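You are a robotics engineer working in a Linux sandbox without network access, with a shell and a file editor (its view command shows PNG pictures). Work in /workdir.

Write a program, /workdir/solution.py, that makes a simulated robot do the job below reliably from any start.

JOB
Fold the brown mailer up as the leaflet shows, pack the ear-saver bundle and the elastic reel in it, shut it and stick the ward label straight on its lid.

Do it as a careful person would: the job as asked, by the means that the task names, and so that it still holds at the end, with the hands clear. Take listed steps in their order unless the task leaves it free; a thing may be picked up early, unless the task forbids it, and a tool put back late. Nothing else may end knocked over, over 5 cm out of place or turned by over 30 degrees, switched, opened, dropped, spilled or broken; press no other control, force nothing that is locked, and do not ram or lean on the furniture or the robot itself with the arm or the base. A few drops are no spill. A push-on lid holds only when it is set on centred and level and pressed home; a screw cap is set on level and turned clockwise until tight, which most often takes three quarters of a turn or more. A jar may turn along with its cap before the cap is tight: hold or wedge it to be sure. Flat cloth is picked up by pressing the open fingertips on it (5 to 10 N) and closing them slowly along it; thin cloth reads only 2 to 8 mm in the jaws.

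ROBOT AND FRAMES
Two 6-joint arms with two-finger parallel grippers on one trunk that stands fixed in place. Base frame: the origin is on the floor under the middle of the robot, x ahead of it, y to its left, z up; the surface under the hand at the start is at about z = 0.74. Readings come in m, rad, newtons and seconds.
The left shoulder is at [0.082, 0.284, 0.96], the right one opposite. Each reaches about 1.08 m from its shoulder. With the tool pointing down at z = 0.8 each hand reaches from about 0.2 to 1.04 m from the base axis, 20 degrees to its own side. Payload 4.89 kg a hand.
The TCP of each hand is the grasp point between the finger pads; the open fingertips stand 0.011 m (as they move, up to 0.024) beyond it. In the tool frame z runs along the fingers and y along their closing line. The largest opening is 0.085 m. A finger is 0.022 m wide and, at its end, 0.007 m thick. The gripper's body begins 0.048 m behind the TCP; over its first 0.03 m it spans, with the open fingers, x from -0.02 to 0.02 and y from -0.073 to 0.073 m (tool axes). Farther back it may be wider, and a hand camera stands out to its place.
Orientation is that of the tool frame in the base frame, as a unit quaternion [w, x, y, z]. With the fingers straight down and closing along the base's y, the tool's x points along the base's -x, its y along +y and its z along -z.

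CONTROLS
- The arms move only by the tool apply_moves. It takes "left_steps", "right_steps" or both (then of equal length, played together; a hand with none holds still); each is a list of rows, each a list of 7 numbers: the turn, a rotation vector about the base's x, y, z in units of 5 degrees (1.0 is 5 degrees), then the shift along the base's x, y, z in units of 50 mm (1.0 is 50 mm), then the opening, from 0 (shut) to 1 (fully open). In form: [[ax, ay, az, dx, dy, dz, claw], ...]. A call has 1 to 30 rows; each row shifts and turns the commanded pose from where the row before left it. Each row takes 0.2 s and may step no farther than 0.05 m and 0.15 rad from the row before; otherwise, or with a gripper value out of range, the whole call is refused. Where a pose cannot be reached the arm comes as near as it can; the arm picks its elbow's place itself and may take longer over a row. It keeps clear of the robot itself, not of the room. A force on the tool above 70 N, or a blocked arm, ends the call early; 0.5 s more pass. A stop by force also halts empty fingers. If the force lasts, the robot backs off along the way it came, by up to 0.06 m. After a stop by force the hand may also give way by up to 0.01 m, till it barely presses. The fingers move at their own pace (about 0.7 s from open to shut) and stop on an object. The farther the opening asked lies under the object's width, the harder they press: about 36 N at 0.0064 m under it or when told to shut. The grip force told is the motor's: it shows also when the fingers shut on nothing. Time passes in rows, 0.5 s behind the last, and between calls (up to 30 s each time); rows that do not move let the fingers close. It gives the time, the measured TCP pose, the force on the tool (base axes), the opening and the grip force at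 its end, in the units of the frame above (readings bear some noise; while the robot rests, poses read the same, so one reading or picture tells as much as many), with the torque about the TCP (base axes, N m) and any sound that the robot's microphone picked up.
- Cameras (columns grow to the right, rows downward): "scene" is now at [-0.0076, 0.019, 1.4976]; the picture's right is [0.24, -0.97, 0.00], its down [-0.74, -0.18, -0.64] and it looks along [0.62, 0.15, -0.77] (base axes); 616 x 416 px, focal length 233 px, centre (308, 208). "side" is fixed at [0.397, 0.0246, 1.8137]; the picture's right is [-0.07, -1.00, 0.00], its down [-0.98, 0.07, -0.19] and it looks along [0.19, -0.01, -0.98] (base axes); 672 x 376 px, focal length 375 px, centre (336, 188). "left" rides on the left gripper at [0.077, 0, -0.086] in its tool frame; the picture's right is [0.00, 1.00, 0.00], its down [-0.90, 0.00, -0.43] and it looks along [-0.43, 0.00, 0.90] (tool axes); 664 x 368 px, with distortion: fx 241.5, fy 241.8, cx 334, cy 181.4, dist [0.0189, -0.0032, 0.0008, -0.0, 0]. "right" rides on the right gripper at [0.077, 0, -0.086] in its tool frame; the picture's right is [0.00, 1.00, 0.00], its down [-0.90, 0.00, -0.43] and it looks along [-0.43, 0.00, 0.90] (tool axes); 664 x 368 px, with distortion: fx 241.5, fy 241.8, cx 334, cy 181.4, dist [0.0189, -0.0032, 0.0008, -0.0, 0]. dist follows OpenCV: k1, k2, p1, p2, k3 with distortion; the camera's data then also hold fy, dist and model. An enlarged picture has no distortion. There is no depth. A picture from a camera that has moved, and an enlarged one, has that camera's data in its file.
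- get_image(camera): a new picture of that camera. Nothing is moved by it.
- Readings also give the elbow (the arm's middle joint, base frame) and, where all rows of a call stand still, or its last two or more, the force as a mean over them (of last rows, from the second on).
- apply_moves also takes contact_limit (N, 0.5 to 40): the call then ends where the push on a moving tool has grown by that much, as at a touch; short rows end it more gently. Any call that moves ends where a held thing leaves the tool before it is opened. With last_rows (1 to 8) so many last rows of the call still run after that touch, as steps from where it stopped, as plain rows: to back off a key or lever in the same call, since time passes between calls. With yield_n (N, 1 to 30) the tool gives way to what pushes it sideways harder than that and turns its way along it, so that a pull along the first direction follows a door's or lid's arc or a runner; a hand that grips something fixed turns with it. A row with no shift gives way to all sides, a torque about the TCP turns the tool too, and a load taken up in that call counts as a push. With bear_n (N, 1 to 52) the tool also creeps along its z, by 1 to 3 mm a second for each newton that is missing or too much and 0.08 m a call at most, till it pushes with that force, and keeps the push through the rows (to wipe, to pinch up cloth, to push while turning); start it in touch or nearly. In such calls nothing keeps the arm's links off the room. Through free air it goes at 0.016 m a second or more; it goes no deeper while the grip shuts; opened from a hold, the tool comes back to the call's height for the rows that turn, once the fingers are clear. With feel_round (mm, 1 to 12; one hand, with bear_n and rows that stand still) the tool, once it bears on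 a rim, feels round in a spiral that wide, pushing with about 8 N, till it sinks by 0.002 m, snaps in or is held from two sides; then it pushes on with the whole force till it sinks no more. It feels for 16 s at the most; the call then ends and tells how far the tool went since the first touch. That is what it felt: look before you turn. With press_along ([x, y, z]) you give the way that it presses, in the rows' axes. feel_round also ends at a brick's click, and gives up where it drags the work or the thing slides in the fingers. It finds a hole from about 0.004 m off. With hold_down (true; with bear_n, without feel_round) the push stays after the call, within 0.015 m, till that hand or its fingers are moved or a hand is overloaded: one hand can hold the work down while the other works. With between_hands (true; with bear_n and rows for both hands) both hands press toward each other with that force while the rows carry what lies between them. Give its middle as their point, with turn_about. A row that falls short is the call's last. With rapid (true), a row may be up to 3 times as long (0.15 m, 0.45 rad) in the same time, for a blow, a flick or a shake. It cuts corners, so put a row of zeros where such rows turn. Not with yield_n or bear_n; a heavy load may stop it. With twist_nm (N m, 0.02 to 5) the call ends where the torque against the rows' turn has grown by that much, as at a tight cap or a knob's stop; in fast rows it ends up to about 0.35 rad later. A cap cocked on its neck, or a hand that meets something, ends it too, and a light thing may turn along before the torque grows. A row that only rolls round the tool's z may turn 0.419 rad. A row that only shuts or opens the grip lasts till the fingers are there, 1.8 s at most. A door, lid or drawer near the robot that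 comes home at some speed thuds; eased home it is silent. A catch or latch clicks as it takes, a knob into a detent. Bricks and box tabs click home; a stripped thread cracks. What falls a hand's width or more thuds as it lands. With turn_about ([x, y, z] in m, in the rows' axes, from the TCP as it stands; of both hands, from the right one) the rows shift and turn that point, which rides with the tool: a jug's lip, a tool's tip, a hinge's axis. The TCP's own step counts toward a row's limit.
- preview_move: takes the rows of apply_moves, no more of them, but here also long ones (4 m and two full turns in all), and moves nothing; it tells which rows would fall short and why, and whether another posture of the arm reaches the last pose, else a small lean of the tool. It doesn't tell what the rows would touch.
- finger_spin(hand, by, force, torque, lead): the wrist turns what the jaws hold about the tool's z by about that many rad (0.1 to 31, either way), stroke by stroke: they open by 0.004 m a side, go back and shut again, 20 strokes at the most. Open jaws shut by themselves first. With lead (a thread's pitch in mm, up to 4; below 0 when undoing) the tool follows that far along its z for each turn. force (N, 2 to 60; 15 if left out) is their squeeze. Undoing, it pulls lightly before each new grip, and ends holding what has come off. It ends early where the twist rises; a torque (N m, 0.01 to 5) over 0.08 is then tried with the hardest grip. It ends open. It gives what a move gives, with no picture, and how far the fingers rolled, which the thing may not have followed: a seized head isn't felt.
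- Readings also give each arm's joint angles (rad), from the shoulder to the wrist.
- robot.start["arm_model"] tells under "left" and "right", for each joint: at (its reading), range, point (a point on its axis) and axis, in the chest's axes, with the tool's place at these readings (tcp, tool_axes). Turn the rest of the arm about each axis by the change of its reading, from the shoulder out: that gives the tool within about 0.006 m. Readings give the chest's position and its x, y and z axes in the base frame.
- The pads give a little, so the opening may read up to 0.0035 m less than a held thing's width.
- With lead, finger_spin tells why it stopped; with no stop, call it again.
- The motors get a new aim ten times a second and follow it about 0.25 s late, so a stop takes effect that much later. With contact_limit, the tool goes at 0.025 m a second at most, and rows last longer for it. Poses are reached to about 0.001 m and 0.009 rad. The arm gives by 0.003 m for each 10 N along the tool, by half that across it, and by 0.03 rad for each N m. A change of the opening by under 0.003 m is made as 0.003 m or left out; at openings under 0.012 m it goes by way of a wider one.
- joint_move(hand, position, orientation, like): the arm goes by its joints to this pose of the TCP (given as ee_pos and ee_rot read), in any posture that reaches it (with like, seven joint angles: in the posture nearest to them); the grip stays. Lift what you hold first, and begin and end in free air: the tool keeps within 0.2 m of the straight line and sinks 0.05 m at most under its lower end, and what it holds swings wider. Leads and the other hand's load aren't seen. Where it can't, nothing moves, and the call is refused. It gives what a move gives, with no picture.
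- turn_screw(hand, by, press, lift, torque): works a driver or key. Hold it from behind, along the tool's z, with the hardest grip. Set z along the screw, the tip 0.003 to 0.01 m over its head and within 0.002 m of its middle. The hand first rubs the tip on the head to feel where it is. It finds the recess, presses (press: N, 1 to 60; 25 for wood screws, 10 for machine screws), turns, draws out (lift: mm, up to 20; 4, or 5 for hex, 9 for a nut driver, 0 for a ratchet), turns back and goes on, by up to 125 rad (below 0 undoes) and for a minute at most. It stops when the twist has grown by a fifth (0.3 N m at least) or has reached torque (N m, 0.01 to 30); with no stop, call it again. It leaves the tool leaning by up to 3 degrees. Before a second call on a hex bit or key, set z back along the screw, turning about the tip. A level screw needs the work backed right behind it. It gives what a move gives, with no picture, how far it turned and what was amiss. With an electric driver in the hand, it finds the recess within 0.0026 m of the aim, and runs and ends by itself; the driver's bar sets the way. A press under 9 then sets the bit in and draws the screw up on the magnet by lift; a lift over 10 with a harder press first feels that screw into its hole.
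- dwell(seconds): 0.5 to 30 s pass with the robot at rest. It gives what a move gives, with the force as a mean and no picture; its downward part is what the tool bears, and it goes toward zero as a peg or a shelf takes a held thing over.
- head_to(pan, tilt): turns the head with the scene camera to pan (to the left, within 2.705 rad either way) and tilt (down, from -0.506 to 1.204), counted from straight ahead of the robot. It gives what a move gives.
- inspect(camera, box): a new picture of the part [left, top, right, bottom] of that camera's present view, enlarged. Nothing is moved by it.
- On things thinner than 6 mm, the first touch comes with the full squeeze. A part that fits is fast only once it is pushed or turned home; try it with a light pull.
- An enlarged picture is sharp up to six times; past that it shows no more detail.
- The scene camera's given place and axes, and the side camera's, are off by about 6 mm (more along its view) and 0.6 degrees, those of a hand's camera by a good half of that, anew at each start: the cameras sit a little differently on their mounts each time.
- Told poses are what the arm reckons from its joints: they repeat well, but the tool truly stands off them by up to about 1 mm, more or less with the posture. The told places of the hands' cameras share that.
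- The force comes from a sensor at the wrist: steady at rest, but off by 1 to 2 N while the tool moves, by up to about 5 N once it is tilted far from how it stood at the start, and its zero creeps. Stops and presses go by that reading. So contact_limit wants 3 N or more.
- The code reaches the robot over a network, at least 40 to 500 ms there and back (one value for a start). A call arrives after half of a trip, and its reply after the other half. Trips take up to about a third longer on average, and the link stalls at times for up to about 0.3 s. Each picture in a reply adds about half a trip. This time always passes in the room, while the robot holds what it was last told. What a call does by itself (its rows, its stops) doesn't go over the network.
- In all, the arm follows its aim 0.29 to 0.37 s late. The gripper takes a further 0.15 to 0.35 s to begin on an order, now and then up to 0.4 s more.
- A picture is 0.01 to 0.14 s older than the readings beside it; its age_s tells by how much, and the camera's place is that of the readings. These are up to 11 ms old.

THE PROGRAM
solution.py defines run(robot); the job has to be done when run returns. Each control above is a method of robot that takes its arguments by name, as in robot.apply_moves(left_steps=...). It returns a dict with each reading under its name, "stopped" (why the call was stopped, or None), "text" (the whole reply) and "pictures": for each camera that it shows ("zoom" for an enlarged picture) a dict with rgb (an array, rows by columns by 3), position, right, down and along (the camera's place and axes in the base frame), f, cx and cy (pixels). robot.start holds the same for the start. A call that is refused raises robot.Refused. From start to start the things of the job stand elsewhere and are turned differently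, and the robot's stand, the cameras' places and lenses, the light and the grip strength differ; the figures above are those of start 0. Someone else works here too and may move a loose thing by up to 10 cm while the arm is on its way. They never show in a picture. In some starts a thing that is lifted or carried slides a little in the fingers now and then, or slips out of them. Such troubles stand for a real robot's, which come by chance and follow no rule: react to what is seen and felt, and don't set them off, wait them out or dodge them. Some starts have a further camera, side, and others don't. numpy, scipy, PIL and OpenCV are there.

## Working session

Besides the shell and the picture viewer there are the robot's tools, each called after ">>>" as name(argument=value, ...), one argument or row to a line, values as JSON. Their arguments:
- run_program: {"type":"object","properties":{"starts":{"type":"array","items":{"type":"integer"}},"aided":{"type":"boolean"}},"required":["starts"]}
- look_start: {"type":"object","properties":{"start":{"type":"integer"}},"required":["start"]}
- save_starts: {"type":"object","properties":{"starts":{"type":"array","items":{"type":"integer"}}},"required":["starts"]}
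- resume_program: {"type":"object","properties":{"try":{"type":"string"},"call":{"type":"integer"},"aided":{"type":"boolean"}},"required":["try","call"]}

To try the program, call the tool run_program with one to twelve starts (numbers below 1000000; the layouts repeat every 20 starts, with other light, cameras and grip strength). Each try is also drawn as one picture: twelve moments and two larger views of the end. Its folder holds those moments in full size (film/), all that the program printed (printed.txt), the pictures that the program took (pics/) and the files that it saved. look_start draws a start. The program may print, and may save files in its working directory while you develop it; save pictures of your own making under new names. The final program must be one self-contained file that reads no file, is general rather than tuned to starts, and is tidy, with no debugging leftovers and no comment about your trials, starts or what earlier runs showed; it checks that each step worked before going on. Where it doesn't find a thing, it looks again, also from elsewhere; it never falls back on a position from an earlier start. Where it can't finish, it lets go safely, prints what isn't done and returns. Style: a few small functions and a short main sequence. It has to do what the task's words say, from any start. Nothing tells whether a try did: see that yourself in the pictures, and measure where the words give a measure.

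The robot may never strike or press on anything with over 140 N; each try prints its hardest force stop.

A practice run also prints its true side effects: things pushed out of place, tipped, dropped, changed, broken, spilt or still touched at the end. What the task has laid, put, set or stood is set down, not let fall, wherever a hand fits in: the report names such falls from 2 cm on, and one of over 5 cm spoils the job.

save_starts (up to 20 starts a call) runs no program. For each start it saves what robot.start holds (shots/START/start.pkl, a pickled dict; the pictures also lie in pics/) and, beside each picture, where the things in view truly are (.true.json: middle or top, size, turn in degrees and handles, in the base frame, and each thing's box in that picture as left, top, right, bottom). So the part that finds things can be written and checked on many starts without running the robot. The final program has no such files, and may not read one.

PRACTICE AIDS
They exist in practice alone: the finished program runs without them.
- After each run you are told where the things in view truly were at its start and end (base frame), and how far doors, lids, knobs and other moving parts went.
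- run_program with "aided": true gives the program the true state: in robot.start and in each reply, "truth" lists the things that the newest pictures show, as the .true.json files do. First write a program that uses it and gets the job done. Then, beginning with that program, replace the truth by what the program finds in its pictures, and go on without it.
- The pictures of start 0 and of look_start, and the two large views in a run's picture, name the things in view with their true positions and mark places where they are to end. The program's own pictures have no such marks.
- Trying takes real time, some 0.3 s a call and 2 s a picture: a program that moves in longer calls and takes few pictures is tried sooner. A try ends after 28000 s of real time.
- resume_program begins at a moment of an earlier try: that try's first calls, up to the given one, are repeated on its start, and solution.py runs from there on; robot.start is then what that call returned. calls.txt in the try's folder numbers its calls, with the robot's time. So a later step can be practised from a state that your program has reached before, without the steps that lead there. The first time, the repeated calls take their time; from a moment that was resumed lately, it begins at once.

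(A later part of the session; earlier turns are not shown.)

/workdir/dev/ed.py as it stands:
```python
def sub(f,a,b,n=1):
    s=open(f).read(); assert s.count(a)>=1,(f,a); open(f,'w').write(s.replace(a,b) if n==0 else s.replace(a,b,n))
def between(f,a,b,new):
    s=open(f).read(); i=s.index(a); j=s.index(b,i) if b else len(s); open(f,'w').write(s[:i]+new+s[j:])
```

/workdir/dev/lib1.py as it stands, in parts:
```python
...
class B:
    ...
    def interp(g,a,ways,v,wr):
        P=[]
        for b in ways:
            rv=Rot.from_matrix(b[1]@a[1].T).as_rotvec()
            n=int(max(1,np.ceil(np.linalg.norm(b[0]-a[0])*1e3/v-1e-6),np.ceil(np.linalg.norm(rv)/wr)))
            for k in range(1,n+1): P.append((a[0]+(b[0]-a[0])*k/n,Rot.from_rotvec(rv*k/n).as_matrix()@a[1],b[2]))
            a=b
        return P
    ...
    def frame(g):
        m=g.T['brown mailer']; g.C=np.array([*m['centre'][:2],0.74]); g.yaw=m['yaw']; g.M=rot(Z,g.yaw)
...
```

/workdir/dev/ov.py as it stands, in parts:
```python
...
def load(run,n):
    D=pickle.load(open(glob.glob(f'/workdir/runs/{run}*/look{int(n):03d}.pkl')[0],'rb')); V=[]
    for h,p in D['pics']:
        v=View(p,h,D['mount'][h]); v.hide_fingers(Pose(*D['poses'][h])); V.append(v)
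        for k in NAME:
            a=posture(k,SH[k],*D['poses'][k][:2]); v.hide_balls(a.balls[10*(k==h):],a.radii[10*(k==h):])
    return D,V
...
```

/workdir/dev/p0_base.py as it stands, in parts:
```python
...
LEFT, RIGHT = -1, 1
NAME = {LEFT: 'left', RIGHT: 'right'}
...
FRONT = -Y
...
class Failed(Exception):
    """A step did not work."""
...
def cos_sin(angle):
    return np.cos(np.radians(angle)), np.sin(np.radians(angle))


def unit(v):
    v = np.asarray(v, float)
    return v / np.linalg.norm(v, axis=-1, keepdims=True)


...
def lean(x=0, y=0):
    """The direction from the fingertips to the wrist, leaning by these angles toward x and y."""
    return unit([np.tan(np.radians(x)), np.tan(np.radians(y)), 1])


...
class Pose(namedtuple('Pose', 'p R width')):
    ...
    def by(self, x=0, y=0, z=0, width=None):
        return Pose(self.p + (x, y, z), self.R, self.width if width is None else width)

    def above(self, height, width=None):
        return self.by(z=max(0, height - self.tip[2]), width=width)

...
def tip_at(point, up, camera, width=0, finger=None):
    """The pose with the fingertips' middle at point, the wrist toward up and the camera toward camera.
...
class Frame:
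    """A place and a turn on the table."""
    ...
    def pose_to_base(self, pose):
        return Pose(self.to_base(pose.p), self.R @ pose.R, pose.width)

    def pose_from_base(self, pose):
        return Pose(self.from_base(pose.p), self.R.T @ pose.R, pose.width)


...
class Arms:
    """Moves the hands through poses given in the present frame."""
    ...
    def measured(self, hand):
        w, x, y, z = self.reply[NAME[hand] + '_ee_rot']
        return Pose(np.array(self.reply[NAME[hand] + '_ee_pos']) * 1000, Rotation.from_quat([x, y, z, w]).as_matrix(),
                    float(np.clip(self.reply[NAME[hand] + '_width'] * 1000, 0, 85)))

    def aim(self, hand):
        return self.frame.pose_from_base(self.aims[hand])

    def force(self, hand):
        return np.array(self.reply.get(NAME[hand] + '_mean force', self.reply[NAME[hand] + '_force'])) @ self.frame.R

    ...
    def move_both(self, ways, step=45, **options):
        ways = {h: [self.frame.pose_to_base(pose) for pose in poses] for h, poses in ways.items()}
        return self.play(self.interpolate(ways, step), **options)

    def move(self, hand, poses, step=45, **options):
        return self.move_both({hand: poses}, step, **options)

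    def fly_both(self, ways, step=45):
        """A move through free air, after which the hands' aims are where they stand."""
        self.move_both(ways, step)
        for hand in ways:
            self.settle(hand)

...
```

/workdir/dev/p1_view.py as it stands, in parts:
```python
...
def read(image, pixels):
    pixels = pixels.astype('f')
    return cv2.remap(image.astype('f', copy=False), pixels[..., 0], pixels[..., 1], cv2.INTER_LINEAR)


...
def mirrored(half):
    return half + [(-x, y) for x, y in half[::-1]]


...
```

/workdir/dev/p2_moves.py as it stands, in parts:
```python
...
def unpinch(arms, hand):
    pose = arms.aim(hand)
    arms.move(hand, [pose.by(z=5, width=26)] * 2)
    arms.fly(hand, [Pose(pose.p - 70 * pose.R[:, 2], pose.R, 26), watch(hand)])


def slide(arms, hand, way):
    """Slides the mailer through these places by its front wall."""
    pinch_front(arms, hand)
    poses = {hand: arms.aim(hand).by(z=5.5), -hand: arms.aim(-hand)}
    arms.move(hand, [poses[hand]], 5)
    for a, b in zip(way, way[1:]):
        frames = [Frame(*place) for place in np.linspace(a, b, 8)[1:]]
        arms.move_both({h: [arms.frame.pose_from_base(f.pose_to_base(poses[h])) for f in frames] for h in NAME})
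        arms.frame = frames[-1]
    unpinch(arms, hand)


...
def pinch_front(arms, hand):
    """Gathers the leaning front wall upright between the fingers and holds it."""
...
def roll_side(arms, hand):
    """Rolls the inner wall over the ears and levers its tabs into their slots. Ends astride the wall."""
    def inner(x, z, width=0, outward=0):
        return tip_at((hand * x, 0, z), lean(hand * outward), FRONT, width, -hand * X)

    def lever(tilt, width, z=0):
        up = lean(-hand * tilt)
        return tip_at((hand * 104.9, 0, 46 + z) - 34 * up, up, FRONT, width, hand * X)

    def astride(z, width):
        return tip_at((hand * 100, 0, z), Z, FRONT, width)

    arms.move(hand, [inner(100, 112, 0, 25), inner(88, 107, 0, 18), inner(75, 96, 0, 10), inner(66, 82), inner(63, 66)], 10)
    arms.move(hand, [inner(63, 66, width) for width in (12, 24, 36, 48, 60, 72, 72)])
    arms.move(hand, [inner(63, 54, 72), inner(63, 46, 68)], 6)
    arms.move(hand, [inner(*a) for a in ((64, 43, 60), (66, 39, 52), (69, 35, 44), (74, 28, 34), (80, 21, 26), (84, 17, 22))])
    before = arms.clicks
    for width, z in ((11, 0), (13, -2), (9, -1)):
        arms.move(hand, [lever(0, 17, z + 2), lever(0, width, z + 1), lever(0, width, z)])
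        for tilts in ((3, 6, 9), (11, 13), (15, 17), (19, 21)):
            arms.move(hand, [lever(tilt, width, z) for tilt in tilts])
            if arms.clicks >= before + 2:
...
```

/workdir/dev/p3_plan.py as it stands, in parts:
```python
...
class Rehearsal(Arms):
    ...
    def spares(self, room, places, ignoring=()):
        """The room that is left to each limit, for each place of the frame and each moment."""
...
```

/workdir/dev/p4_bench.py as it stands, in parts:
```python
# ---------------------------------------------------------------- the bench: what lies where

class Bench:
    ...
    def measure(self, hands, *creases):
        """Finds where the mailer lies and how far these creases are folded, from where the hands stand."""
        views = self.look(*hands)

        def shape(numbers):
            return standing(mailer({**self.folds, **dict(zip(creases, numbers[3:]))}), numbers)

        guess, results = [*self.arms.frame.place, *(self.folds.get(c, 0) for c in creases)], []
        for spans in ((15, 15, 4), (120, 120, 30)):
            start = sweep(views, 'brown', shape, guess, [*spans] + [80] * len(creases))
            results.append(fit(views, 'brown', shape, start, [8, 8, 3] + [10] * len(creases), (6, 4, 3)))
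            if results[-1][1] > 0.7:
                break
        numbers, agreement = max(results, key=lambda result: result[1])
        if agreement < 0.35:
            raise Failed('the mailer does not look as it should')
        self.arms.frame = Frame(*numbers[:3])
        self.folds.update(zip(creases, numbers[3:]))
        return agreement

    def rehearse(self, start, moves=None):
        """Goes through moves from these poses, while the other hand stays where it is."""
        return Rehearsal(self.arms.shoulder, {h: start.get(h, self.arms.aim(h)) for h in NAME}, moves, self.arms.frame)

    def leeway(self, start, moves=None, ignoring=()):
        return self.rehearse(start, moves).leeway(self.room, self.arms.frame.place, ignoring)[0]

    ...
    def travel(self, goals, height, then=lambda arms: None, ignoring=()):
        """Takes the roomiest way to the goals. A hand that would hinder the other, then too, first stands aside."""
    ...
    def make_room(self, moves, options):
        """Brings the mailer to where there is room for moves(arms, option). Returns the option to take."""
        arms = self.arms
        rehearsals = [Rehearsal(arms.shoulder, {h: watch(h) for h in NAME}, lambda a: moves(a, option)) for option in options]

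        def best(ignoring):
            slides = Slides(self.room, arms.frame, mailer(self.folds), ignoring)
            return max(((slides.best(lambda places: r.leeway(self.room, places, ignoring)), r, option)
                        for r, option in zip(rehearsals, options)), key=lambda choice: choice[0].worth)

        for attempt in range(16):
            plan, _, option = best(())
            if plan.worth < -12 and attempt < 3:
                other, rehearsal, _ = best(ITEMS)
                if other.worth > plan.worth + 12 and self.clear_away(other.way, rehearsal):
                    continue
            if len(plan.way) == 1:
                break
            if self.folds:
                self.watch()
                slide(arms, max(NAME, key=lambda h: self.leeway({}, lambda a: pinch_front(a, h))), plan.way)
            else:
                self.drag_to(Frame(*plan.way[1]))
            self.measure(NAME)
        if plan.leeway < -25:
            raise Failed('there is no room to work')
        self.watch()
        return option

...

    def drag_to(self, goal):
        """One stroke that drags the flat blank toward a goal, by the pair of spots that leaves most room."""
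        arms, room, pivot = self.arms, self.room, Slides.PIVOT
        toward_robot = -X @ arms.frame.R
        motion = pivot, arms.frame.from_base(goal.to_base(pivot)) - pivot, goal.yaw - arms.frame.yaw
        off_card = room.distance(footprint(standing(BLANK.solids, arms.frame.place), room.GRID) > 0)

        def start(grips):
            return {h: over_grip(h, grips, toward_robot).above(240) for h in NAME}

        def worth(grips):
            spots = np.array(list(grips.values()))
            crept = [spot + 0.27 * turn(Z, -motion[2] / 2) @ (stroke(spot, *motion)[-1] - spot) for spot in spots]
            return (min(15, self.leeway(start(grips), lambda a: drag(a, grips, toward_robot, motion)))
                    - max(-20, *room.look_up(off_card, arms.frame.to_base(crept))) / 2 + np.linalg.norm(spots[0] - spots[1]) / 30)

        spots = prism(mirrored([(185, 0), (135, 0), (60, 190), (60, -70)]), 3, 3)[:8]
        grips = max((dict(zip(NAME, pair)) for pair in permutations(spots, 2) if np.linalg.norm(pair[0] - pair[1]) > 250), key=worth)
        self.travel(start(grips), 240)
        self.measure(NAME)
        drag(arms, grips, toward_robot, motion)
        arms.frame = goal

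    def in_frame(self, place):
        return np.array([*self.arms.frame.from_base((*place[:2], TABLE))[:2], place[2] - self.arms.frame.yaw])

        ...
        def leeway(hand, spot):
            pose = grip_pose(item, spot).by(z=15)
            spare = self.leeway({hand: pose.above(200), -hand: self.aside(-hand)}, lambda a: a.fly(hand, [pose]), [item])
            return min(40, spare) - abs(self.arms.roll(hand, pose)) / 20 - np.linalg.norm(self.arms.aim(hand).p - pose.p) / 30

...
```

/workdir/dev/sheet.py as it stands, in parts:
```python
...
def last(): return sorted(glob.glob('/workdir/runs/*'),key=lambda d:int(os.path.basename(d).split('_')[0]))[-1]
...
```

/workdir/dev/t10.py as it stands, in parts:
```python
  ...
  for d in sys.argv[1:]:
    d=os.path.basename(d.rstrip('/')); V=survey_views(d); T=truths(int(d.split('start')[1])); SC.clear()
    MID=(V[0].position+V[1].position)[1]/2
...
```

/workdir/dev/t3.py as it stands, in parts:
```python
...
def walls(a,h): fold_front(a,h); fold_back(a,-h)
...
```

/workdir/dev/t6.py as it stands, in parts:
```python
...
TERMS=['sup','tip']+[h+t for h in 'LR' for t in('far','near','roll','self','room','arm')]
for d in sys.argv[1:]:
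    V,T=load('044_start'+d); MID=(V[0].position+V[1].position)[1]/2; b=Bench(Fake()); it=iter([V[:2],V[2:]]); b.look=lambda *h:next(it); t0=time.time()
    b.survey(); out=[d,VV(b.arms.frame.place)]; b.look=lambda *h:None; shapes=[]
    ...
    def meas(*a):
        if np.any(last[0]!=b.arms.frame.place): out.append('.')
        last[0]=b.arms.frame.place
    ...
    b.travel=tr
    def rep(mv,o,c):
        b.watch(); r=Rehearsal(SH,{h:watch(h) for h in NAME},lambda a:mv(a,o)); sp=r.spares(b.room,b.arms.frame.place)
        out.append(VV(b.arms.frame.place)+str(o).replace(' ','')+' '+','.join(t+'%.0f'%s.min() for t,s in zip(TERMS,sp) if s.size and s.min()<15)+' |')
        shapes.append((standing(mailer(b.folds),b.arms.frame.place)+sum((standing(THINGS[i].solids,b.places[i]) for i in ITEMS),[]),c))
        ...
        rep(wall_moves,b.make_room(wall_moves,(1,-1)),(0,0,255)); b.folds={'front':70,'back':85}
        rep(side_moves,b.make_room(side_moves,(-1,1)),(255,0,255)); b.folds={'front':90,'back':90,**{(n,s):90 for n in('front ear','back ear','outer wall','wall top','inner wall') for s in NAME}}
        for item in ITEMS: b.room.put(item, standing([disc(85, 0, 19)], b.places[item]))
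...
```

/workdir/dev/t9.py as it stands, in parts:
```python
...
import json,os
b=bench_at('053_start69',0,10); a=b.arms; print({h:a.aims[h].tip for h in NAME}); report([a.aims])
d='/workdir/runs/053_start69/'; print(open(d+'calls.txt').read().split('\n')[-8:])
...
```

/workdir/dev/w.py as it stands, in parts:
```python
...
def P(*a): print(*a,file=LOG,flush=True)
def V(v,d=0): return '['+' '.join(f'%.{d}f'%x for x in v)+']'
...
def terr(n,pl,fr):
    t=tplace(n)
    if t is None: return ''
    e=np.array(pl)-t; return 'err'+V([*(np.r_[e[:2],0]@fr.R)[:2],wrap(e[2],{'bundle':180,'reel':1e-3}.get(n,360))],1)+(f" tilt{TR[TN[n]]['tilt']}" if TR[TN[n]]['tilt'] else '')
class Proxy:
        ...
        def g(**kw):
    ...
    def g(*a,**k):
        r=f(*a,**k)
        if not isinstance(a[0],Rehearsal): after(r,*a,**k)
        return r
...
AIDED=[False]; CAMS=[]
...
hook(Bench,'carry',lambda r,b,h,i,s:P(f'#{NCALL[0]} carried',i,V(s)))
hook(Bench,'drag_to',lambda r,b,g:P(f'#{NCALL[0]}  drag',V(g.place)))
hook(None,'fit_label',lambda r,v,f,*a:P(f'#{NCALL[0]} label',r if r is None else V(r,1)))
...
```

View /tmp/a.png

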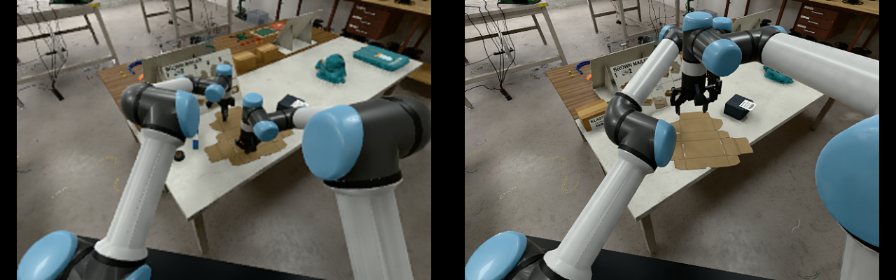

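```bash
cd /workdir/dev && python - <<'EOF'
exec(open('ed.py').read())
between('p2_moves.py','def slide(','# ------','''def riding(arms, poses, way):
    """The ways of hands that ride along with the mailer through these places."""
    way = [arms.frame.place, *way]
    frames = [Frame(*place) for a, b in zip(way, way[1:]) for place in np.linspace(a, b, 8)[1:]]
    return {h: [arms.frame.pose_from_base(f.pose_to_base(pose)) for f in frames] for h, pose in poses.items()}


def slide(arms, hand, way):
    """Slides the mailer through these places by its front wall."""
    pinch_front(arms, hand)
    poses = {hand: arms.aim(hand).by(z=5.5), -hand: arms.aim(-hand)}
    arms.move(hand, [poses[hand]], 5)
    arms.move_both(riding(arms, poses, way))
    arms.frame = Frame(*way[-1])
    unpinch(arms, hand)


Hold = namedtuple('Hold', 'entry point grip')  # where a fingertip comes down and holds, and what share it moves
IN_NOTCHES = Hold((152, 128, -1), (134, 127, -1), 1)
ON_SIDE_WALLS = Hold((140, 0, -2), (140, 0, -2), 0.55)


def both_sides(point, side, toward_robot, width=0):
    """Poses at a point and at its mirror image. With side -1 the left hand is at the mailer's right."""
    return {h: tip_at(np.multiply(point, (h * side, 1, 1)), Z, toward_robot + 0.8 * h * side * X, width) for h in NAME}


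def drag(arms, hold, side, toward_robot, goal):
    """Drags the flat blank toward a goal with two fingertips: in the notches between wings and ears, or, less
    surely, pressed on the side walls. A stroke that is stopped is just a shorter one."""
    entries, holds = (both_sides(point, side, toward_robot) for point in hold[:2])
    arms.fly_both({h: [entries[h].above(70), entries[h].by(z=12)] for h in NAME})
    arms.move_both({h: [entries[h], holds[h]] for h in NAME}, 6)
    with suppress(Failed):
        arms.move_both(riding(arms, holds, [goal]), 20)
    looks = riding(arms, both_sides((140, 0, 220), side, toward_robot, 85), [goal])
    arms.move_both({h: [arms.aim(h).by(*4 * unit(arms.aim(h).p - arms.aim(-h).p))] for h in NAME})
    arms.fly_both({h: [arms.aim(h).by(z=20), arms.aim(h).above(70), looks[h][-1]] for h in NAME})


''')
between('p4_bench.py','    def drag_to(','    def in_frame(','''    def drag_to(self, goal):
        """One stroke that drags the flat blank toward a goal, in the surest way for which there is room."""
        arms = self.arms
        toward_robot = -X @ arms.frame.R
        starts = {side: both_sides((140, 0, 220), side, toward_robot, 85) for side in NAME}

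        def worth(hold, side):
            return min(0, self.leeway(starts[side], lambda a: drag(a, hold, side, toward_robot, goal))) + 25 * hold.grip \\
                + side * np.cross(X, toward_robot)[2] * -5

        hold, side = max(product((IN_NOTCHES, ON_SIDE_WALLS), NAME), key=lambda way: worth(*way))
        self.travel(starts[side], 220)
        self.measure(NAME)
        drag(arms, hold, side, toward_robot, goal)
        arms.frame = Frame(*arms.frame.place + hold.grip * (goal - arms.frame.place))

''')
sub('p4_bench.py','''            return min(0, self.leeway(starts[side], lambda a: drag(a, hold, side, toward_robot, goal))) + 25 * hold.grip \\
                + side * np.cross(X, toward_robot)[2] * -5
''','''            leeway = self.leeway(starts[side], lambda a: drag(a, hold, side, toward_robot, goal))
            return min(0, leeway) + leeway / 50 + 25 * hold.grip
''')
sub('p4_bench.py','self.drag_to(Frame(*plan.way[1]))','self.drag_to(plan.way[1])')
sub('p4_bench.py','plan.way)\n','plan.way[1:])\n')
sub('p4_bench.py','for spans in ((15, 15, 4), (120, 120, 30)):','for spans in ((15, 15, 4), (50, 50, 15), (120, 120, 45)):')
sub('w.py',"lambda r,b,g:P(f'#{NCALL[0]}  drag',V(g.place))","lambda r,b,g:P(f'#{NCALL[0]}  drag',V(g),'' if np.allclose(g,b.arms.frame.place) else 'NOTE card')")
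sub('t6.py',"    def rep(mv,o,c):","""    _dr=drag if 'DR' not in globals() else DR; DR=_dr
    def drag(a,hold,side,tr_,goal):
        if a is b.arms:
            sp=b.rehearse({},lambda x:_dr(x,hold,side,tr_,goal)).spares(b.room,a.frame.place)
            out.append(('N' if hold.grip==1 else 'C')+'+-'[side<0]+','.join(t+'%.0f'%s.min() for t,s in zip(TERMS,sp) if s.size and s.min()<0))
        _dr(a,hold,side,tr_,goal)
    def rep(mv,o,c):""")
sub('t6.py',"V,T=load('044_start'+d);","V=survey_views(d);")
sub('t6.py',"for d in sys.argv[1:]:","""_o=open('/workdir/dev/ov.py').read(); exec(_o[_o.index('def load'):_o.index('def paint')].replace('def load','def load2'))
def survey_views(d): return load('044_start'+d)[0] if '_' not in d else load2(d,3)[1]+load2(d,6)[1]
for d in sys.argv[1:]:""")
sub('t6.py',"        rep(side_moves,","        if os.environ.get('W'): raise Failed('')\n        rep(side_moves,")
sub('t6.py',"if np.any(last[0]!=b.arms.frame.place): out.append('.')","pass")
EOF
grep -n "plan.way" p4_bench.py; export W=1; (python t6.py 053_start6{0,2,3,4,5,8,9} 47 > /tmp/o1 2>&1 & python t6.py 053_start7{1,2} 050_start55 53 56 46 > /tmp/o2 2>&1; wait); cat /tmp/o1 /tmp/o2 | sed 's/053_start//'
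```

```text
170:            if len(plan.way) == 1:
174:                slide(arms, max(NAME, key=lambda h: self.leeway({}, lambda a: pinch_front(a, h))), plan.way[1:])
176:                self.drag_to(plan.way[1])
60 (655,123,78) N- N- N- N+Rfar-1 (593,96,-42)1  |  t46
62 (612,-35,25) N-sup-53 N-sup-29 (573,-57,-20)1  |  t20
63 (326,-402,-76) b(634,-17,-180) r(277,-3,0) N+ N+ (406,-176,-106)-1  |  t49
64 (652,113,-67) N+ (588,98,-97)-1  |  t17
65 (593,-17,-62) N+ (547,-25,-99)-1  |  t15
68 (648,-9,-37) N+ N+ (648,111,-89)-1  |  t20
69 (742,7,-57) C+sup-39 N+ (657,3,-115)-1  |  t29
47 (700,-60,19) T<Rfar-13> N+Rfar-16 N+Rfar-8 N+ (613,30,-93)-1  |  t35
71 (412,-358,-150) b(625,-26,150) r(261,-21,0) N+Lfar-86 N+ N+ (407,-175,-98)-1  |  t61
72 (425,-430,-103) C+ N+ (445,-295,-103)-1 Lfar7,Larm11 |  t36
050_start55 (701,-51,83) N- N- N- N+sup-23,Lfar-19 (551,-116,-127)-1  |  t63
53 (359,-418,-101) b(520,-649,0) r(297,-709,150) N+ N+ N+sup-13 N+sup-61 (419,-84,-94)1  |  t91
56 (598,-3,-34) N+ N+ N+ N+ (596,-12,-101)-1  |  t24
46 (486,-344,-83) N+ (466,-271,-98)-1 Larm15 |  t23
```

```bash
cd /workdir/dev && python - <<'EOF'
exec(open('ed.py').read())
between('p2_moves.py',"Hold = namedtuple(",'# ------','''Hold = namedtuple('Hold', 'looks entries spots z share')  # share: how much of a stroke the blank follows
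HOLDS = [Hold(mirrored([(140, 0)]), mirrored([(152, 128)]), mirrored([(134, 127)]), -0.3, 1)] + [
    Hold(pair, pair, pair, -2, 0.55) for pair in (mirrored([(140, 0)]), [(60, 190), (-60, -70)], [(-60, 190), (60, -70)])]


def at_spots(spots, z, hands, toward_robot, width=0):
    return {h: tip_at((*spot, z), Z, toward_robot + 0.8 * unit([*np.subtract(spot, other), 0]), width)
            for h, spot, other in zip(hands, spots, spots[::-1])}


def drag(arms, hold, hands, toward_robot, goal):
    """Drags the flat blank toward a goal with two fingertips: in the notches between wings and ears, or, less
    surely, pressed on the card. A stroke that is stopped is just a shorter one."""
    entries, holds = (at_spots(spots, hold.z, hands, toward_robot) for spots in (hold.entries, hold.spots))
    arms.fly_both({h: [entries[h].above(70), entries[h].by(z=12)] for h in NAME})
    arms.move_both({h: [entries[h], holds[h]] for h in NAME}, 6)
    with suppress(Failed):
        arms.move_both(riding(arms, holds, [goal]), 20)
    looks = riding(arms, at_spots(hold.looks, 220, hands, toward_robot, 85), [goal])
    arms.move_both({h: [arms.aim(h).by(*4 * unit(arms.aim(h).p - arms.aim(-h).p))] for h in NAME})
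    arms.fly_both({h: [arms.aim(h).by(z=20), arms.aim(h).above(70), looks[h][-1]] for h in NAME})


''')
between('p4_bench.py','    def drag_to(','    def in_frame(','''    def drag_to(self, goal):
        """One stroke that drags the flat blank toward a goal, in the surest way for which there is room."""
        arms = self.arms
        toward_robot = -X @ arms.frame.R

        def start(hold, hands):
            return at_spots(hold.looks, 220, hands, toward_robot, 85)

        def worth(hold, hands):
            support, *others = self.rehearse(start(hold, hands), lambda a: drag(a, hold, hands, toward_robot, goal)).spares(
                self.room, arms.frame.place)
            spare = np.hstack(others).min()
            return min(0, spare) + spare / 50 + min(0, support.min()) * (1.1 - hold.share) + 25 * hold.share

        hold, hands = max(product(HOLDS, permutations(NAME)), key=lambda way: worth(*way))
        self.travel(start(hold, hands), 220)
        self.measure(NAME)
        drag(arms, hold, hands, toward_robot, goal)
        arms.frame = Frame(*arms.frame.place + hold.share * (goal - arms.frame.place))

''')
sub('t6.py',"('N' if hold.grip==1 else 'C')+'+-'[side<0]","'NABC'[HOLDS.index(hold)]+'+-'[side[0]<0]")
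EOF
export W=1; (python t6.py 053_start6{2,9} 47 > /tmp/o1 2>&1 & python t6.py 053_start7{1,2} 050_start55 > /tmp/o2 2>&1; wait); cat /tmp/o1 /tmp/o2 | sed 's/053_start//'
```

```text
62 (612,-35,25) N-sup-45 N+sup-29 (573,-57,-20)1  |  t17
69 (742,7,-57) A+sup-39 N+ (657,3,-115)-1  |  t28
47 (700,-60,19) C- C- A+ N+ N+ (618,41,-88)-1  |  t40
71 (412,-358,-150) b(625,-26,150) r(261,-21,0) B+ B+ N+ N+ (399,-182,-103)-1  |  t65
72 (425,-430,-103) N+Lfar-4 N+ (445,-290,-103)-1 Lfar11,Lroom15,Larm14 |  t31
050_start55 (701,-51,83) N- N- N- B+ N+sup-45 (552,-130,-129)-1  |  t57
```

```bash
cd /workdir/dev; for s in 64 72; do sed -n '/== 1/,$p' ../runs/053_start$s/log.txt | tail -n +4 | cut -c1-110; done; grep -a -h -E "fold_ears|heard" ../runs/053_start{61,62,63,65,68,71}/log.txt | awk '/fold_ears/{n=substr($1,2); e=$0; sub(/.*fold_ears /,"",e)} /heard/{print substr($1,2)-n, e}'
```

```text
#95 meas [630 1 278] q0.76 err[-0.1 -0.3 -0.3] [68 90] 
#100 meas [631 -1 278] q0.84 err[-1.0 -0.2 -0.2] [89] rbe=-35
 #108 fold_ears bw=86 lbe=78 lfe=79 err[-1.8 0.9 0.8]
  #119 heard: click, click
 #125 roll_side liw=96 lwt=84 err[-6.8 1.6 -0.2]
#131 meas [631 -0 278] q0.65 err[-1.9 1.1 -0.2] [88] liw=96 lwt=84
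 #139 fold_ears liw=96 lwt=84 rbe=80 err[-0.9 1.0 -0.2]
  #147 STOP in row 6 (right hand): the held thing left the tool; the commanded 
  #155 STOP in row 3 (right hand): the held thing left the tool; the commanded 
 #172 roll_side liw=96 lwt=84 riw=72 row=54 rwt=40 err[-1.9 1.1 -0.2]
#172 FAIL Failed('the right side wall did not click home') @ fold_sides 
 #173 end liw=96 lwt=84 riw=72 row=54 rwt=40 err[-1.9 1.1 -0.2]
#103 meas [520 -226 271] q0.86 err[-0.6 -0.4 0.1] [68 91] 
#108 meas [520 -229 271] q0.80 err[-0.6 -1.6 -0.3] [90] rbe=-35
 #116 fold_ears bw=86 lbe=82 lfe=82 err[-0.6 -1.6 -0.3]
  #127 heard: click, click
 #133 roll_side liw=86 err[-0.6 -0.6 -0.3]
#139 meas [520 -230 271] q0.83 err[-0.1 -1.3 -0.1] [89] 
 #147 fold_ears rbe=80 err[-0.1 -1.3 -0.1]
  #155 STOP in row 6 (right hand): the held thing left the tool; the commanded 
  #157 STOP in row 3 (right hand): the held thing left the tool; the commanded 
  #170 STOP in row 3 (right hand): the held thing left the tool; the commanded 
 #181 roll_side riw=74 row=54 rwt=38 err[-0.1 -1.3 -0.1]
#181 FAIL Failed('the right side wall did not click home') @ fold_sides 
 #182 end riw=74 row=54 rwt=38 err[-0.1 -1.3 -0.1]
10 bw=84 lbe=80 lfe=81 err[-0.5 -0.1 -0.2]
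10 rbe=80 err[0.5 -1.5 0.4]
13 bw=85 lbe=76 lfe=80 err[-1.4 -0.3 0.4]
11 rbe=78 err[-0.3 -3.1 0.6]
11 bw=86 rbe=79 rfe=80 err[0.1 -1.0 0.2]
11 lbe=77 err[0.4 -1.7 0.3]
11 lbe=80 lfe=81 err[-1.1 -2.5 -0.6]
10 rbe=80 err[0.6 -5.7 1.0]
11 bw=86 lbe=79 lfe=83 err[0.6 -1.0 0.1]
12 rbe=77 rfe=84 err[-0.7 -1.3 -0.7]
11 bw=85 lbe=81 lfe=80 err[-1.9 -1.9 -0.3]
11 rbe=79 err[-0.9 -1.7 0.2]
```

```bash
cd /workdir/dev && cat > x6.py <<'EOF'

def run(robot):
    px=Proxy(robot); arms=Arms(px); AIDED[0]=True; CAMS[:]=['side']; hand=RIGHT
    arms.frame=Frame(*pickle.load(open('/workdir/runs/053_start72/look139.pkl','rb'))['frame'])
    def inner(x, z, width=0, outward=0): return tip_at((hand * x, 0, z), lean(hand * outward), FRONT, width, -hand * X)
    def lever(tilt, width, z=0):
        up = lean(-hand * tilt)
        return tip_at((hand * 104.9, 0, 46 + z) - 34 * up, up, FRONT, width, hand * X)
    def see(tag):
        px.get_image(camera='right'); px.get_image(camera='left')
        P(tag,' '.join(f"{k2}={TR[k]['now']:.0f}" for k in sorted(SEEN) for k2 in [''.join(x[0] for x in k.split())] if k2 in('row','rwt','riw','rbe','rfe')),'w%.1f'%arms.measured(hand).width,'g%.0f'%arms.reply['right_grasp_force'],V(arms.force(hand)),terr('mailer',arms.frame.place,arms.frame))
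    arms.aims[hand]=arms.frame.pose_to_base(inner(63,46,68)); arms.aims[-hand]=arms.aims[-hand]._replace(width=0)
    #X
    see('start')
    for a in ((64, 43, 60), (66, 39, 52), (69, 35, 44), (74, 28, 34), (80, 21, 26), (84, 17, 22)): arms.move(hand, [inner(*a)]); see(a)
    arms.move(hand, [lever(0, 17, 2), lever(0, 11, 1), lever(0, 11)]); see('w11')
    for tilts in ((3, 6, 9), (11, 13), (15, 17), (19, 21)):
        arms.move(hand, [lever(tilt, 11) for tilt in tilts]); see(tilts)
        if arms.clicks: break
EOF
cat p0_base.py p1_view.py p2_moves.py p3_plan.py p4_bench.py p5_job.py w.py x6.py > ../solution.py
```

```text
(no output)
```

>>> resume_program(
  try="053_start72",
  call=154,
  aided=true,
)

```text
start 72: the program ran to its end; ended at 415 s after 36 calls; force stops 1, the hardest at 70 N; side effects: sp mailer right side is still touched; sp mailer right inner is still touched; sp mailer left side is still touched; sp mailer left inner is still touched; picture: runs/055_start72/film.png
truly, at the start (base frame, m): brown mailer middle [0.424, -0.432, 0.741], turned -103.0 degrees; ear-saver bundle middle [0.333, -0.112, 0.749], turned 51.0 degrees; brown mailer inside top [0.428, -0.433, 0.743], turned -103.0 degrees; elastic reel middle [0.635, -0.163, 0.749], turned -76.0 degrees; ward label middle [0.466, -0.745, 0.815], turned -76.0 degrees; brown mailer right lid wing middle [0.568, -0.584, 0.741], turned to 0.0 degrees (shut 90.0, open 0.0); label feeder middle [0.512, -0.734, 0.777], turned -76.0 degrees; brown mailer right back ear middle [0.48, -0.573, 0.741], turned to 0.0 degrees (shut 90.0, open 0.0); brown mailer lid middle [0.594, -0.472, 0.741], turned to -0.0 degrees (shut 90.0, open 0.0); brown mailer right outer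 wall middle [0.393, -0.564, 0.741], turned to -0.0 degrees (shut 90.0, open 0.0); brown mailer right wall top middle [0.386, -0.598, 0.741], turned to 0.0 degrees (shut 90.0, open 0.0); brown mailer back wall middle [0.51, -0.452, 0.741], turned to -0.0 degrees (shut 90.0, open 0.0); brown mailer right inner wall middle [0.378, -0.631, 0.741], turned to 0.0 degrees (shut 90.0, open 0.0); brown mailer tuck flap middle [0.675, -0.49, 0.741], turned to -0.0 degrees (shut 90.0, open 0.0); brown mailer left lid wing middle [0.62, -0.359, 0.741], turned to 0.0 degrees (shut 90.0, open 0.0); brown mailer front wall middle [0.338, -0.412, 0.741], turned to 0.0 degrees (shut 90.0, open 0.0)
truly, at the end (base frame, m): brown mailer middle [0.522, -0.232, 0.742], turned -89.0 degrees; ear-saver bundle middle [0.333, -0.112, 0.749], turned 51.0 degrees; brown mailer inside top [0.526, -0.232, 0.743], turned -89.0 degrees; elastic reel middle [0.637, -0.162, 0.749], turned -76.0 degrees; ward label middle [0.466, -0.745, 0.815], turned -76.0 degrees; brown mailer right inner wall middle [0.523, -0.328, 0.776], turned to 105.4 degrees (shut 90.0, open 0.0); brown mailer right outer wall middle [0.523, -0.335, 0.774], turned to 90.4 degrees (shut 90.0, open 0.0); brown mailer left outer wall middle [0.52, -0.128, 0.773], turned to 89.6 degrees (shut 90.0, open 0.0); brown mailer left inner wall middle [0.52, -0.135, 0.773], turned to 87.0 degrees (shut 90.0, open 0.0); brown mailer left wall top middle [0.52, -0.131, 0.804], turned to 93.4 degrees (shut 90.0, open 0.0); brown mailer right wall top middle [0.523, -0.331, 0.806], turned to 74.8 degrees (shut 90.0, open 0.0); brown mailer right front ear middle [0.492, -0.332, 0.772], turned to 89.9 degrees (shut 90.0, open 0.0);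 brown mailer right back ear middle [0.556, -0.331, 0.773], turned to 90.0 degrees (shut 90.0, open 0.0); brown mailer left back ear middle [0.552, -0.131, 0.772], turned to 89.5 degrees (shut 90.0, open 0.0); brown mailer left front ear middle [0.488, -0.132, 0.772], turned to 89.5 degrees (shut 90.0, open 0.0); brown mailer left lid wing middle [0.579, -0.115, 0.86], turned to 0.1 degrees (shut 90.0, open 0.0)
truly, parts that move: brown mailer right lid wing turns from 90 (shut) to 0 (open) degrees: 0 at the start, 0 to 0.7 on the way, 0.6 at the end; brown mailer right back ear turns from 90 (shut) to 0 (open) degrees: 0 at the start, -63.1 to 154.7 on the way, 90 at the end; brown mailer lid turns from 90 (shut) to 0 (open) degrees: -0 at the start, -0.5 to 1.4 on the way, 0.1 at the end; brown mailer right outer wall turns from 90 (shut) to 0 (open) degrees: -0 at the start, -0 to 90.4 on the way, 90.4 at the end; brown mailer right wall top turns from 90 (shut) to 0 (open) degrees: 0 at the start, -0.3 to 94.8 on the way, 74.8 at the end; brown mailer back wall turns from 90 (shut) to 0 (open) degrees: -0 at the start, -0 to 157.7 on the way, 88.3 at the end; brown mailer right inner wall turns from 90 (shut) to 0 (open) degrees: 0 at the start, 0 to 109.9 on the way, 105.4 at the end; brown mailer tuck flap turns from 90 (shut) to 0 (open) degrees: -0 at the start, -0 to 0.1 on the way, 0.1 at the end
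```

```bash
cd /workdir/dev && cat ../runs/055_start72/log.txt; ls ../runs/055_start72/pics | grep png | tr '\n' ' '
```

```text
start rbe=88 rfe=89 riw=88 row=78 rwt=34 w70.5 g5 [-4 -2 11] err[-0.6 -0.6 -0.3]
(64, 43, 60) rbe=89 rfe=89 riw=100 row=80 rwt=24 w62.0 g4 [-3 -2 12] err[-0.6 -0.6 -0.3]
(66, 39, 52) rbe=89 rfe=89 riw=109 row=82 rwt=18 w54.3 g5 [-4 -3 16] err[-0.6 -0.6 -0.3]
  #9 STOP in row 1 (right hand): the held thing left the tool; the commanded 
(69, 35, 44) rbe=89 rfe=89 riw=96 row=86 rwt=43 w44.5 g1 [-3 1 1] err[-1.6 -1.5 -0.3]
(74, 28, 34) rbe=89 rfe=89 riw=92 row=87 rwt=57 w34.5 g1 [-1 -0 0] err[-0.6 -1.6 -0.3]
(80, 21, 26) rbe=89 rfe=89 riw=95 row=89 rwt=65 w26.4 g0 [1 0 1] err[-0.6 -0.6 -0.3]
(84, 17, 22) rbe=90 rfe=90 riw=97 row=89 rwt=70 w20.8 g2 [1 -0 1] err[-0.6 -1.6 -0.3]
w11 rbe=90 rfe=90 riw=107 row=90 rwt=70 w12.7 g5 [-0 0 5] err[-0.6 -1.6 -0.3]
(3, 6, 9) rbe=90 rfe=90 riw=110 row=90 rwt=70 w14.8 g13 [-3 0 2] err[-1.6 -1.5 -0.3]
(11, 13) rbe=90 rfe=90 riw=108 row=90 rwt=72 w16.8 g19 [-5 1 4] err[-1.6 -1.5 -0.3]
(15, 17) rbe=90 rfe=90 riw=107 row=90 rwt=73 w20.0 g27 [-6 1 5] err[-1.6 -1.5 -0.3]
(19, 21) rbe=90 rfe=90 riw=106 row=90 rwt=75 w22.7 g27 [-5 0 7] err[-2.6 -1.5 -0.3]
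191_right.png 192_left.png 194_right.png 195_left.png 197_right.png 198_left.png 201_right.png 202_left.png 204_right.png 205_left.png 207_right.png 208_left.png 211_right.png 212_left.png 214_right.png 215_left.png 217_right.png 218_left.png 220_right.png 221_left.png 223_right.png 224_left.png 226_right.png 227_left.png 
```

```bash
cd /workdir/dev; python - <<'EOF'
exec(open('ed.py').read())
sub('p2_moves.py','''    arms.move(hand, [inner(100, 112, 0, 25), inner(88, 107, 0, 18), inner(75, 96, 0, 10), inner(66, 82), inner(63, 66)], 10)
''','''    arms.move(hand, [near_crease(a) for a in (-5, 5, 15, 30, 45, 60, 75, 88)] + [inner(75, 66), inner(63, 65)], 10)
''')
sub('p2_moves.py','''    def lever(tilt, width, z=0):''','''    def near_crease(angle):
        outward = np.interp(angle, (20, 85), (32, 0))
        (c, s), (co, so) = cos_sin(angle), cos_sin(outward)
        return inner(102.3 - 23 * s + 1.5 * c + 7 * co, 64 + 23 * c + 1.5 * s - 7 * so, 0, outward)

    def lever(tilt, width, z=0):''')
sub('p2_moves.py','''"""Rolls the inner wall over the ears and levers its tabs into their slots. Ends astride the wall."""''','''"""Rolls the inner wall over the ears, the outer crease first, and levers its tabs into their slots. Ends
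    astride the wall."""''')
between('x6.py',"    arms.aims[hand]=",None,'''    arms.aims[hand]=arms.aims[hand]._replace(width=0); arms.aims[-hand]=arms.aims[-hand]._replace(width=0)
    mv=arms.move; n=[0]
    def move(h,poses,*a,**k):
        n[0]+=1
        if n[0]==1:
            for part in (poses[:3],poses[3:5],poses[5:8],poses[8:]): mv(h,part,*a,**k); see('arc')
        else: mv(h,poses,*a,**k); see(n[0])
    arms.move=move
    roll_side(arms,hand)
''')
EOF
cat p0_base.py p1_view.py p2_moves.py p3_plan.py p4_bench.py p5_job.py w.py x6.py > ../solution.py
```

```text
(no output)
```

>>> resume_program(
  try="053_start72",
  call=151,
  aided=true,
)

```text
start 72: the program ran to its end; ended at 423 s after 47 calls; force stops 1, the hardest at 70 N; side effects: sp mailer left side is still touched; sp mailer left inner is still touched; picture: runs/056_start72/film.png
truly, at the start (base frame, m): brown mailer middle [0.424, -0.432, 0.741], turned -103.0 degrees; ear-saver bundle middle [0.333, -0.112, 0.749], turned 51.0 degrees; brown mailer inside top [0.428, -0.433, 0.743], turned -103.0 degrees; elastic reel middle [0.635, -0.163, 0.749], turned -76.0 degrees; ward label middle [0.466, -0.745, 0.815], turned -76.0 degrees; brown mailer right lid wing middle [0.568, -0.584, 0.741], turned to 0.0 degrees (shut 90.0, open 0.0); label feeder middle [0.512, -0.734, 0.777], turned -76.0 degrees; brown mailer right back ear middle [0.48, -0.573, 0.741], turned to 0.0 degrees (shut 90.0, open 0.0); brown mailer lid middle [0.594, -0.472, 0.741], turned to -0.0 degrees (shut 90.0, open 0.0); brown mailer right outer wall middle [0.393, -0.564, 0.741], turned to -0.0 degrees (shut 90.0, open 0.0); brown mailer right wall top middle [0.386, -0.598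, 0.741], turned to 0.0 degrees (shut 90.0, open 0.0); brown mailer back wall middle [0.51, -0.452, 0.741], turned to -0.0 degrees (shut 90.0, open 0.0); brown mailer right inner wall middle [0.378, -0.631, 0.741], turned to 0.0 degrees (shut 90.0, open 0.0); brown mailer tuck flap middle [0.675, -0.49, 0.741], turned to -0.0 degrees (shut 90.0, open 0.0); brown mailer left lid wing middle [0.62, -0.359, 0.741], turned to 0.0 degrees (shut 90.0, open 0.0); brown mailer front wall middle [0.338, -0.412, 0.741], turned to 0.0 degrees (shut 90.0, open 0.0)
truly, at the end (base frame, m): brown mailer middle [0.522, -0.23, 0.742], turned -89.0 degrees; ear-saver bundle middle [0.333, -0.112, 0.749], turned 51.0 degrees; brown mailer inside top [0.526, -0.23, 0.743], turned -89.0 degrees; ward label middle [0.466, -0.745, 0.815], turned -76.0 degrees; brown mailer left outer wall middle [0.52, -0.127, 0.773], turned to 90.0 degrees (shut 90.0, open 0.0); brown mailer left inner wall middle [0.52, -0.133, 0.773], turned to 87.0 degrees (shut 90.0, open 0.0); brown mailer left wall top middle [0.52, -0.13, 0.804], turned to 93.4 degrees (shut 90.0, open 0.0); brown mailer left back ear middle [0.552, -0.129, 0.772], turned to 89.6 degrees (shut 90.0, open 0.0); brown mailer right wall top middle [0.524, -0.33, 0.804], turned to 94.9 degrees (shut 90.0, open 0.0); brown mailer left front ear middle [0.488, -0.13, 0.772], turned to 89.6 degrees (shut 90.0, open 0.0); brown mailer right lid wing middle [0.583, -0.344, 0.86], turned to 0.5 degrees (shut 90.0, open 0.0); brown mailer right outer wall middle [0.524, -0.333, 0.773], turned to 89.6 degrees (shut 90.0, open 0.0); brown mailer right inner wall middle [0.524, -0.327, 0.773], turned to 85.4 degrees (shut 90.0, open 0.0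); brown mailer right front ear middle [0.493, -0.331, 0.772], turned to 89.5 degrees (shut 90.0, open 0.0); brown mailer right back ear middle [0.556, -0.329, 0.772], turned to 89.5 degrees (shut 90.0, open 0.0); brown mailer left lid wing middle [0.578, -0.113, 0.86], turned to 0.1 degrees (shut 90.0, open 0.0)
truly, parts that move: brown mailer right lid wing turns from 90 (shut) to 0 (open) degrees: 0 at the start, 0 to 0.7 on the way, 0.5 at the end; brown mailer right back ear turns from 90 (shut) to 0 (open) degrees: 0 at the start, -63.1 to 154.7 on the way, 89.5 at the end; brown mailer lid turns from 90 (shut) to 0 (open) degrees: -0 at the start, -0.5 to 1.4 on the way, 0.1 at the end; brown mailer right outer wall turns from 90 (shut) to 0 (open) degrees: -0 at the start, -0 to 90.4 on the way, 89.6 at the end; brown mailer right wall top turns from 90 (shut) to 0 (open) degrees: 0 at the start, -0.3 to 95 on the way, 94.9 at the end; brown mailer back wall turns from 90 (shut) to 0 (open) degrees: -0 at the start, -0 to 157.7 on the way, 88.3 at the end; brown mailer right inner wall turns from 90 (shut) to 0 (open) degrees: 0 at the start, 0 to 105.9 on the way, 85.4 at the end; brown mailer tuck flap turns from 90 (shut) to 0 (open) degrees: -0 at the start, -0 to 0.1 on the way, 0.1 at the end
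```

```bash
cd /workdir/dev && cat ../runs/056_start72/log.txt | sed -E 's/r[bf]e=[0-9]+ //g'
```

```text
arc riw=5 row=90 rwt=7 w0.0 g25 [2 1 -0] err[-0.6 -0.6 -0.3]
arc riw=11 row=90 rwt=31 w0.0 g25 [4 1 1] err[-0.6 -0.6 -0.3]
arc riw=9 row=90 rwt=75 w0.0 g26 [2 -1 4] err[-0.6 -0.6 -0.3]
arc riw=8 row=90 rwt=83 w0.0 g21 [1 -0 2] err[-0.6 -0.6 -0.3]
2 riw=8 row=77 rwt=93 w72.8 g1 [-1 0 1] err[-0.6 -0.6 -0.3]
3 riw=66 row=80 rwt=57 w68.8 g2 [-0 1 6] err[-0.6 -0.6 -0.3]
  #19 STOP in row 6 (right hand): the held thing left the tool; the commanded 
4 riw=83 row=89 rwt=83 w22.0 g0 [-1 1 -0] err[-0.6 -0.6 -0.3]
5 riw=106 row=90 rwt=70 w13.3 g8 [-2 -0 9] err[-0.6 -0.6 -0.3]
6 riw=101 row=90 rwt=79 w14.8 g11 [-4 1 4] err[-1.6 -0.5 -0.3]
  #29 heard: click, click
7 riw=101 row=90 rwt=80 w16.8 g21 [-4 2 4] err[-1.6 -0.5 -0.3]
8 riw=100 row=90 rwt=80 w22.4 g0 [-0 0 -0] err[-0.6 -1.6 -0.3]
9 riw=100 row=90 rwt=80 w30.4 g0 [-1 1 -1] err[-0.6 -1.6 -0.3]
10 riw=100 row=90 rwt=80 w0.0 g25 [-0 1 1] err[-0.6 -1.6 -0.3]
11 riw=85 row=90 rwt=95 w0.0 g25 [-2 -5 22] err[-0.6 -1.6 -0.3]
12 riw=85 row=90 rwt=95 w30.0 g0 [-0 0 -0] err[-0.6 -1.6 -0.3]
 #47 roll_side riw=85 err[-0.6 -1.6 -0.3]
```

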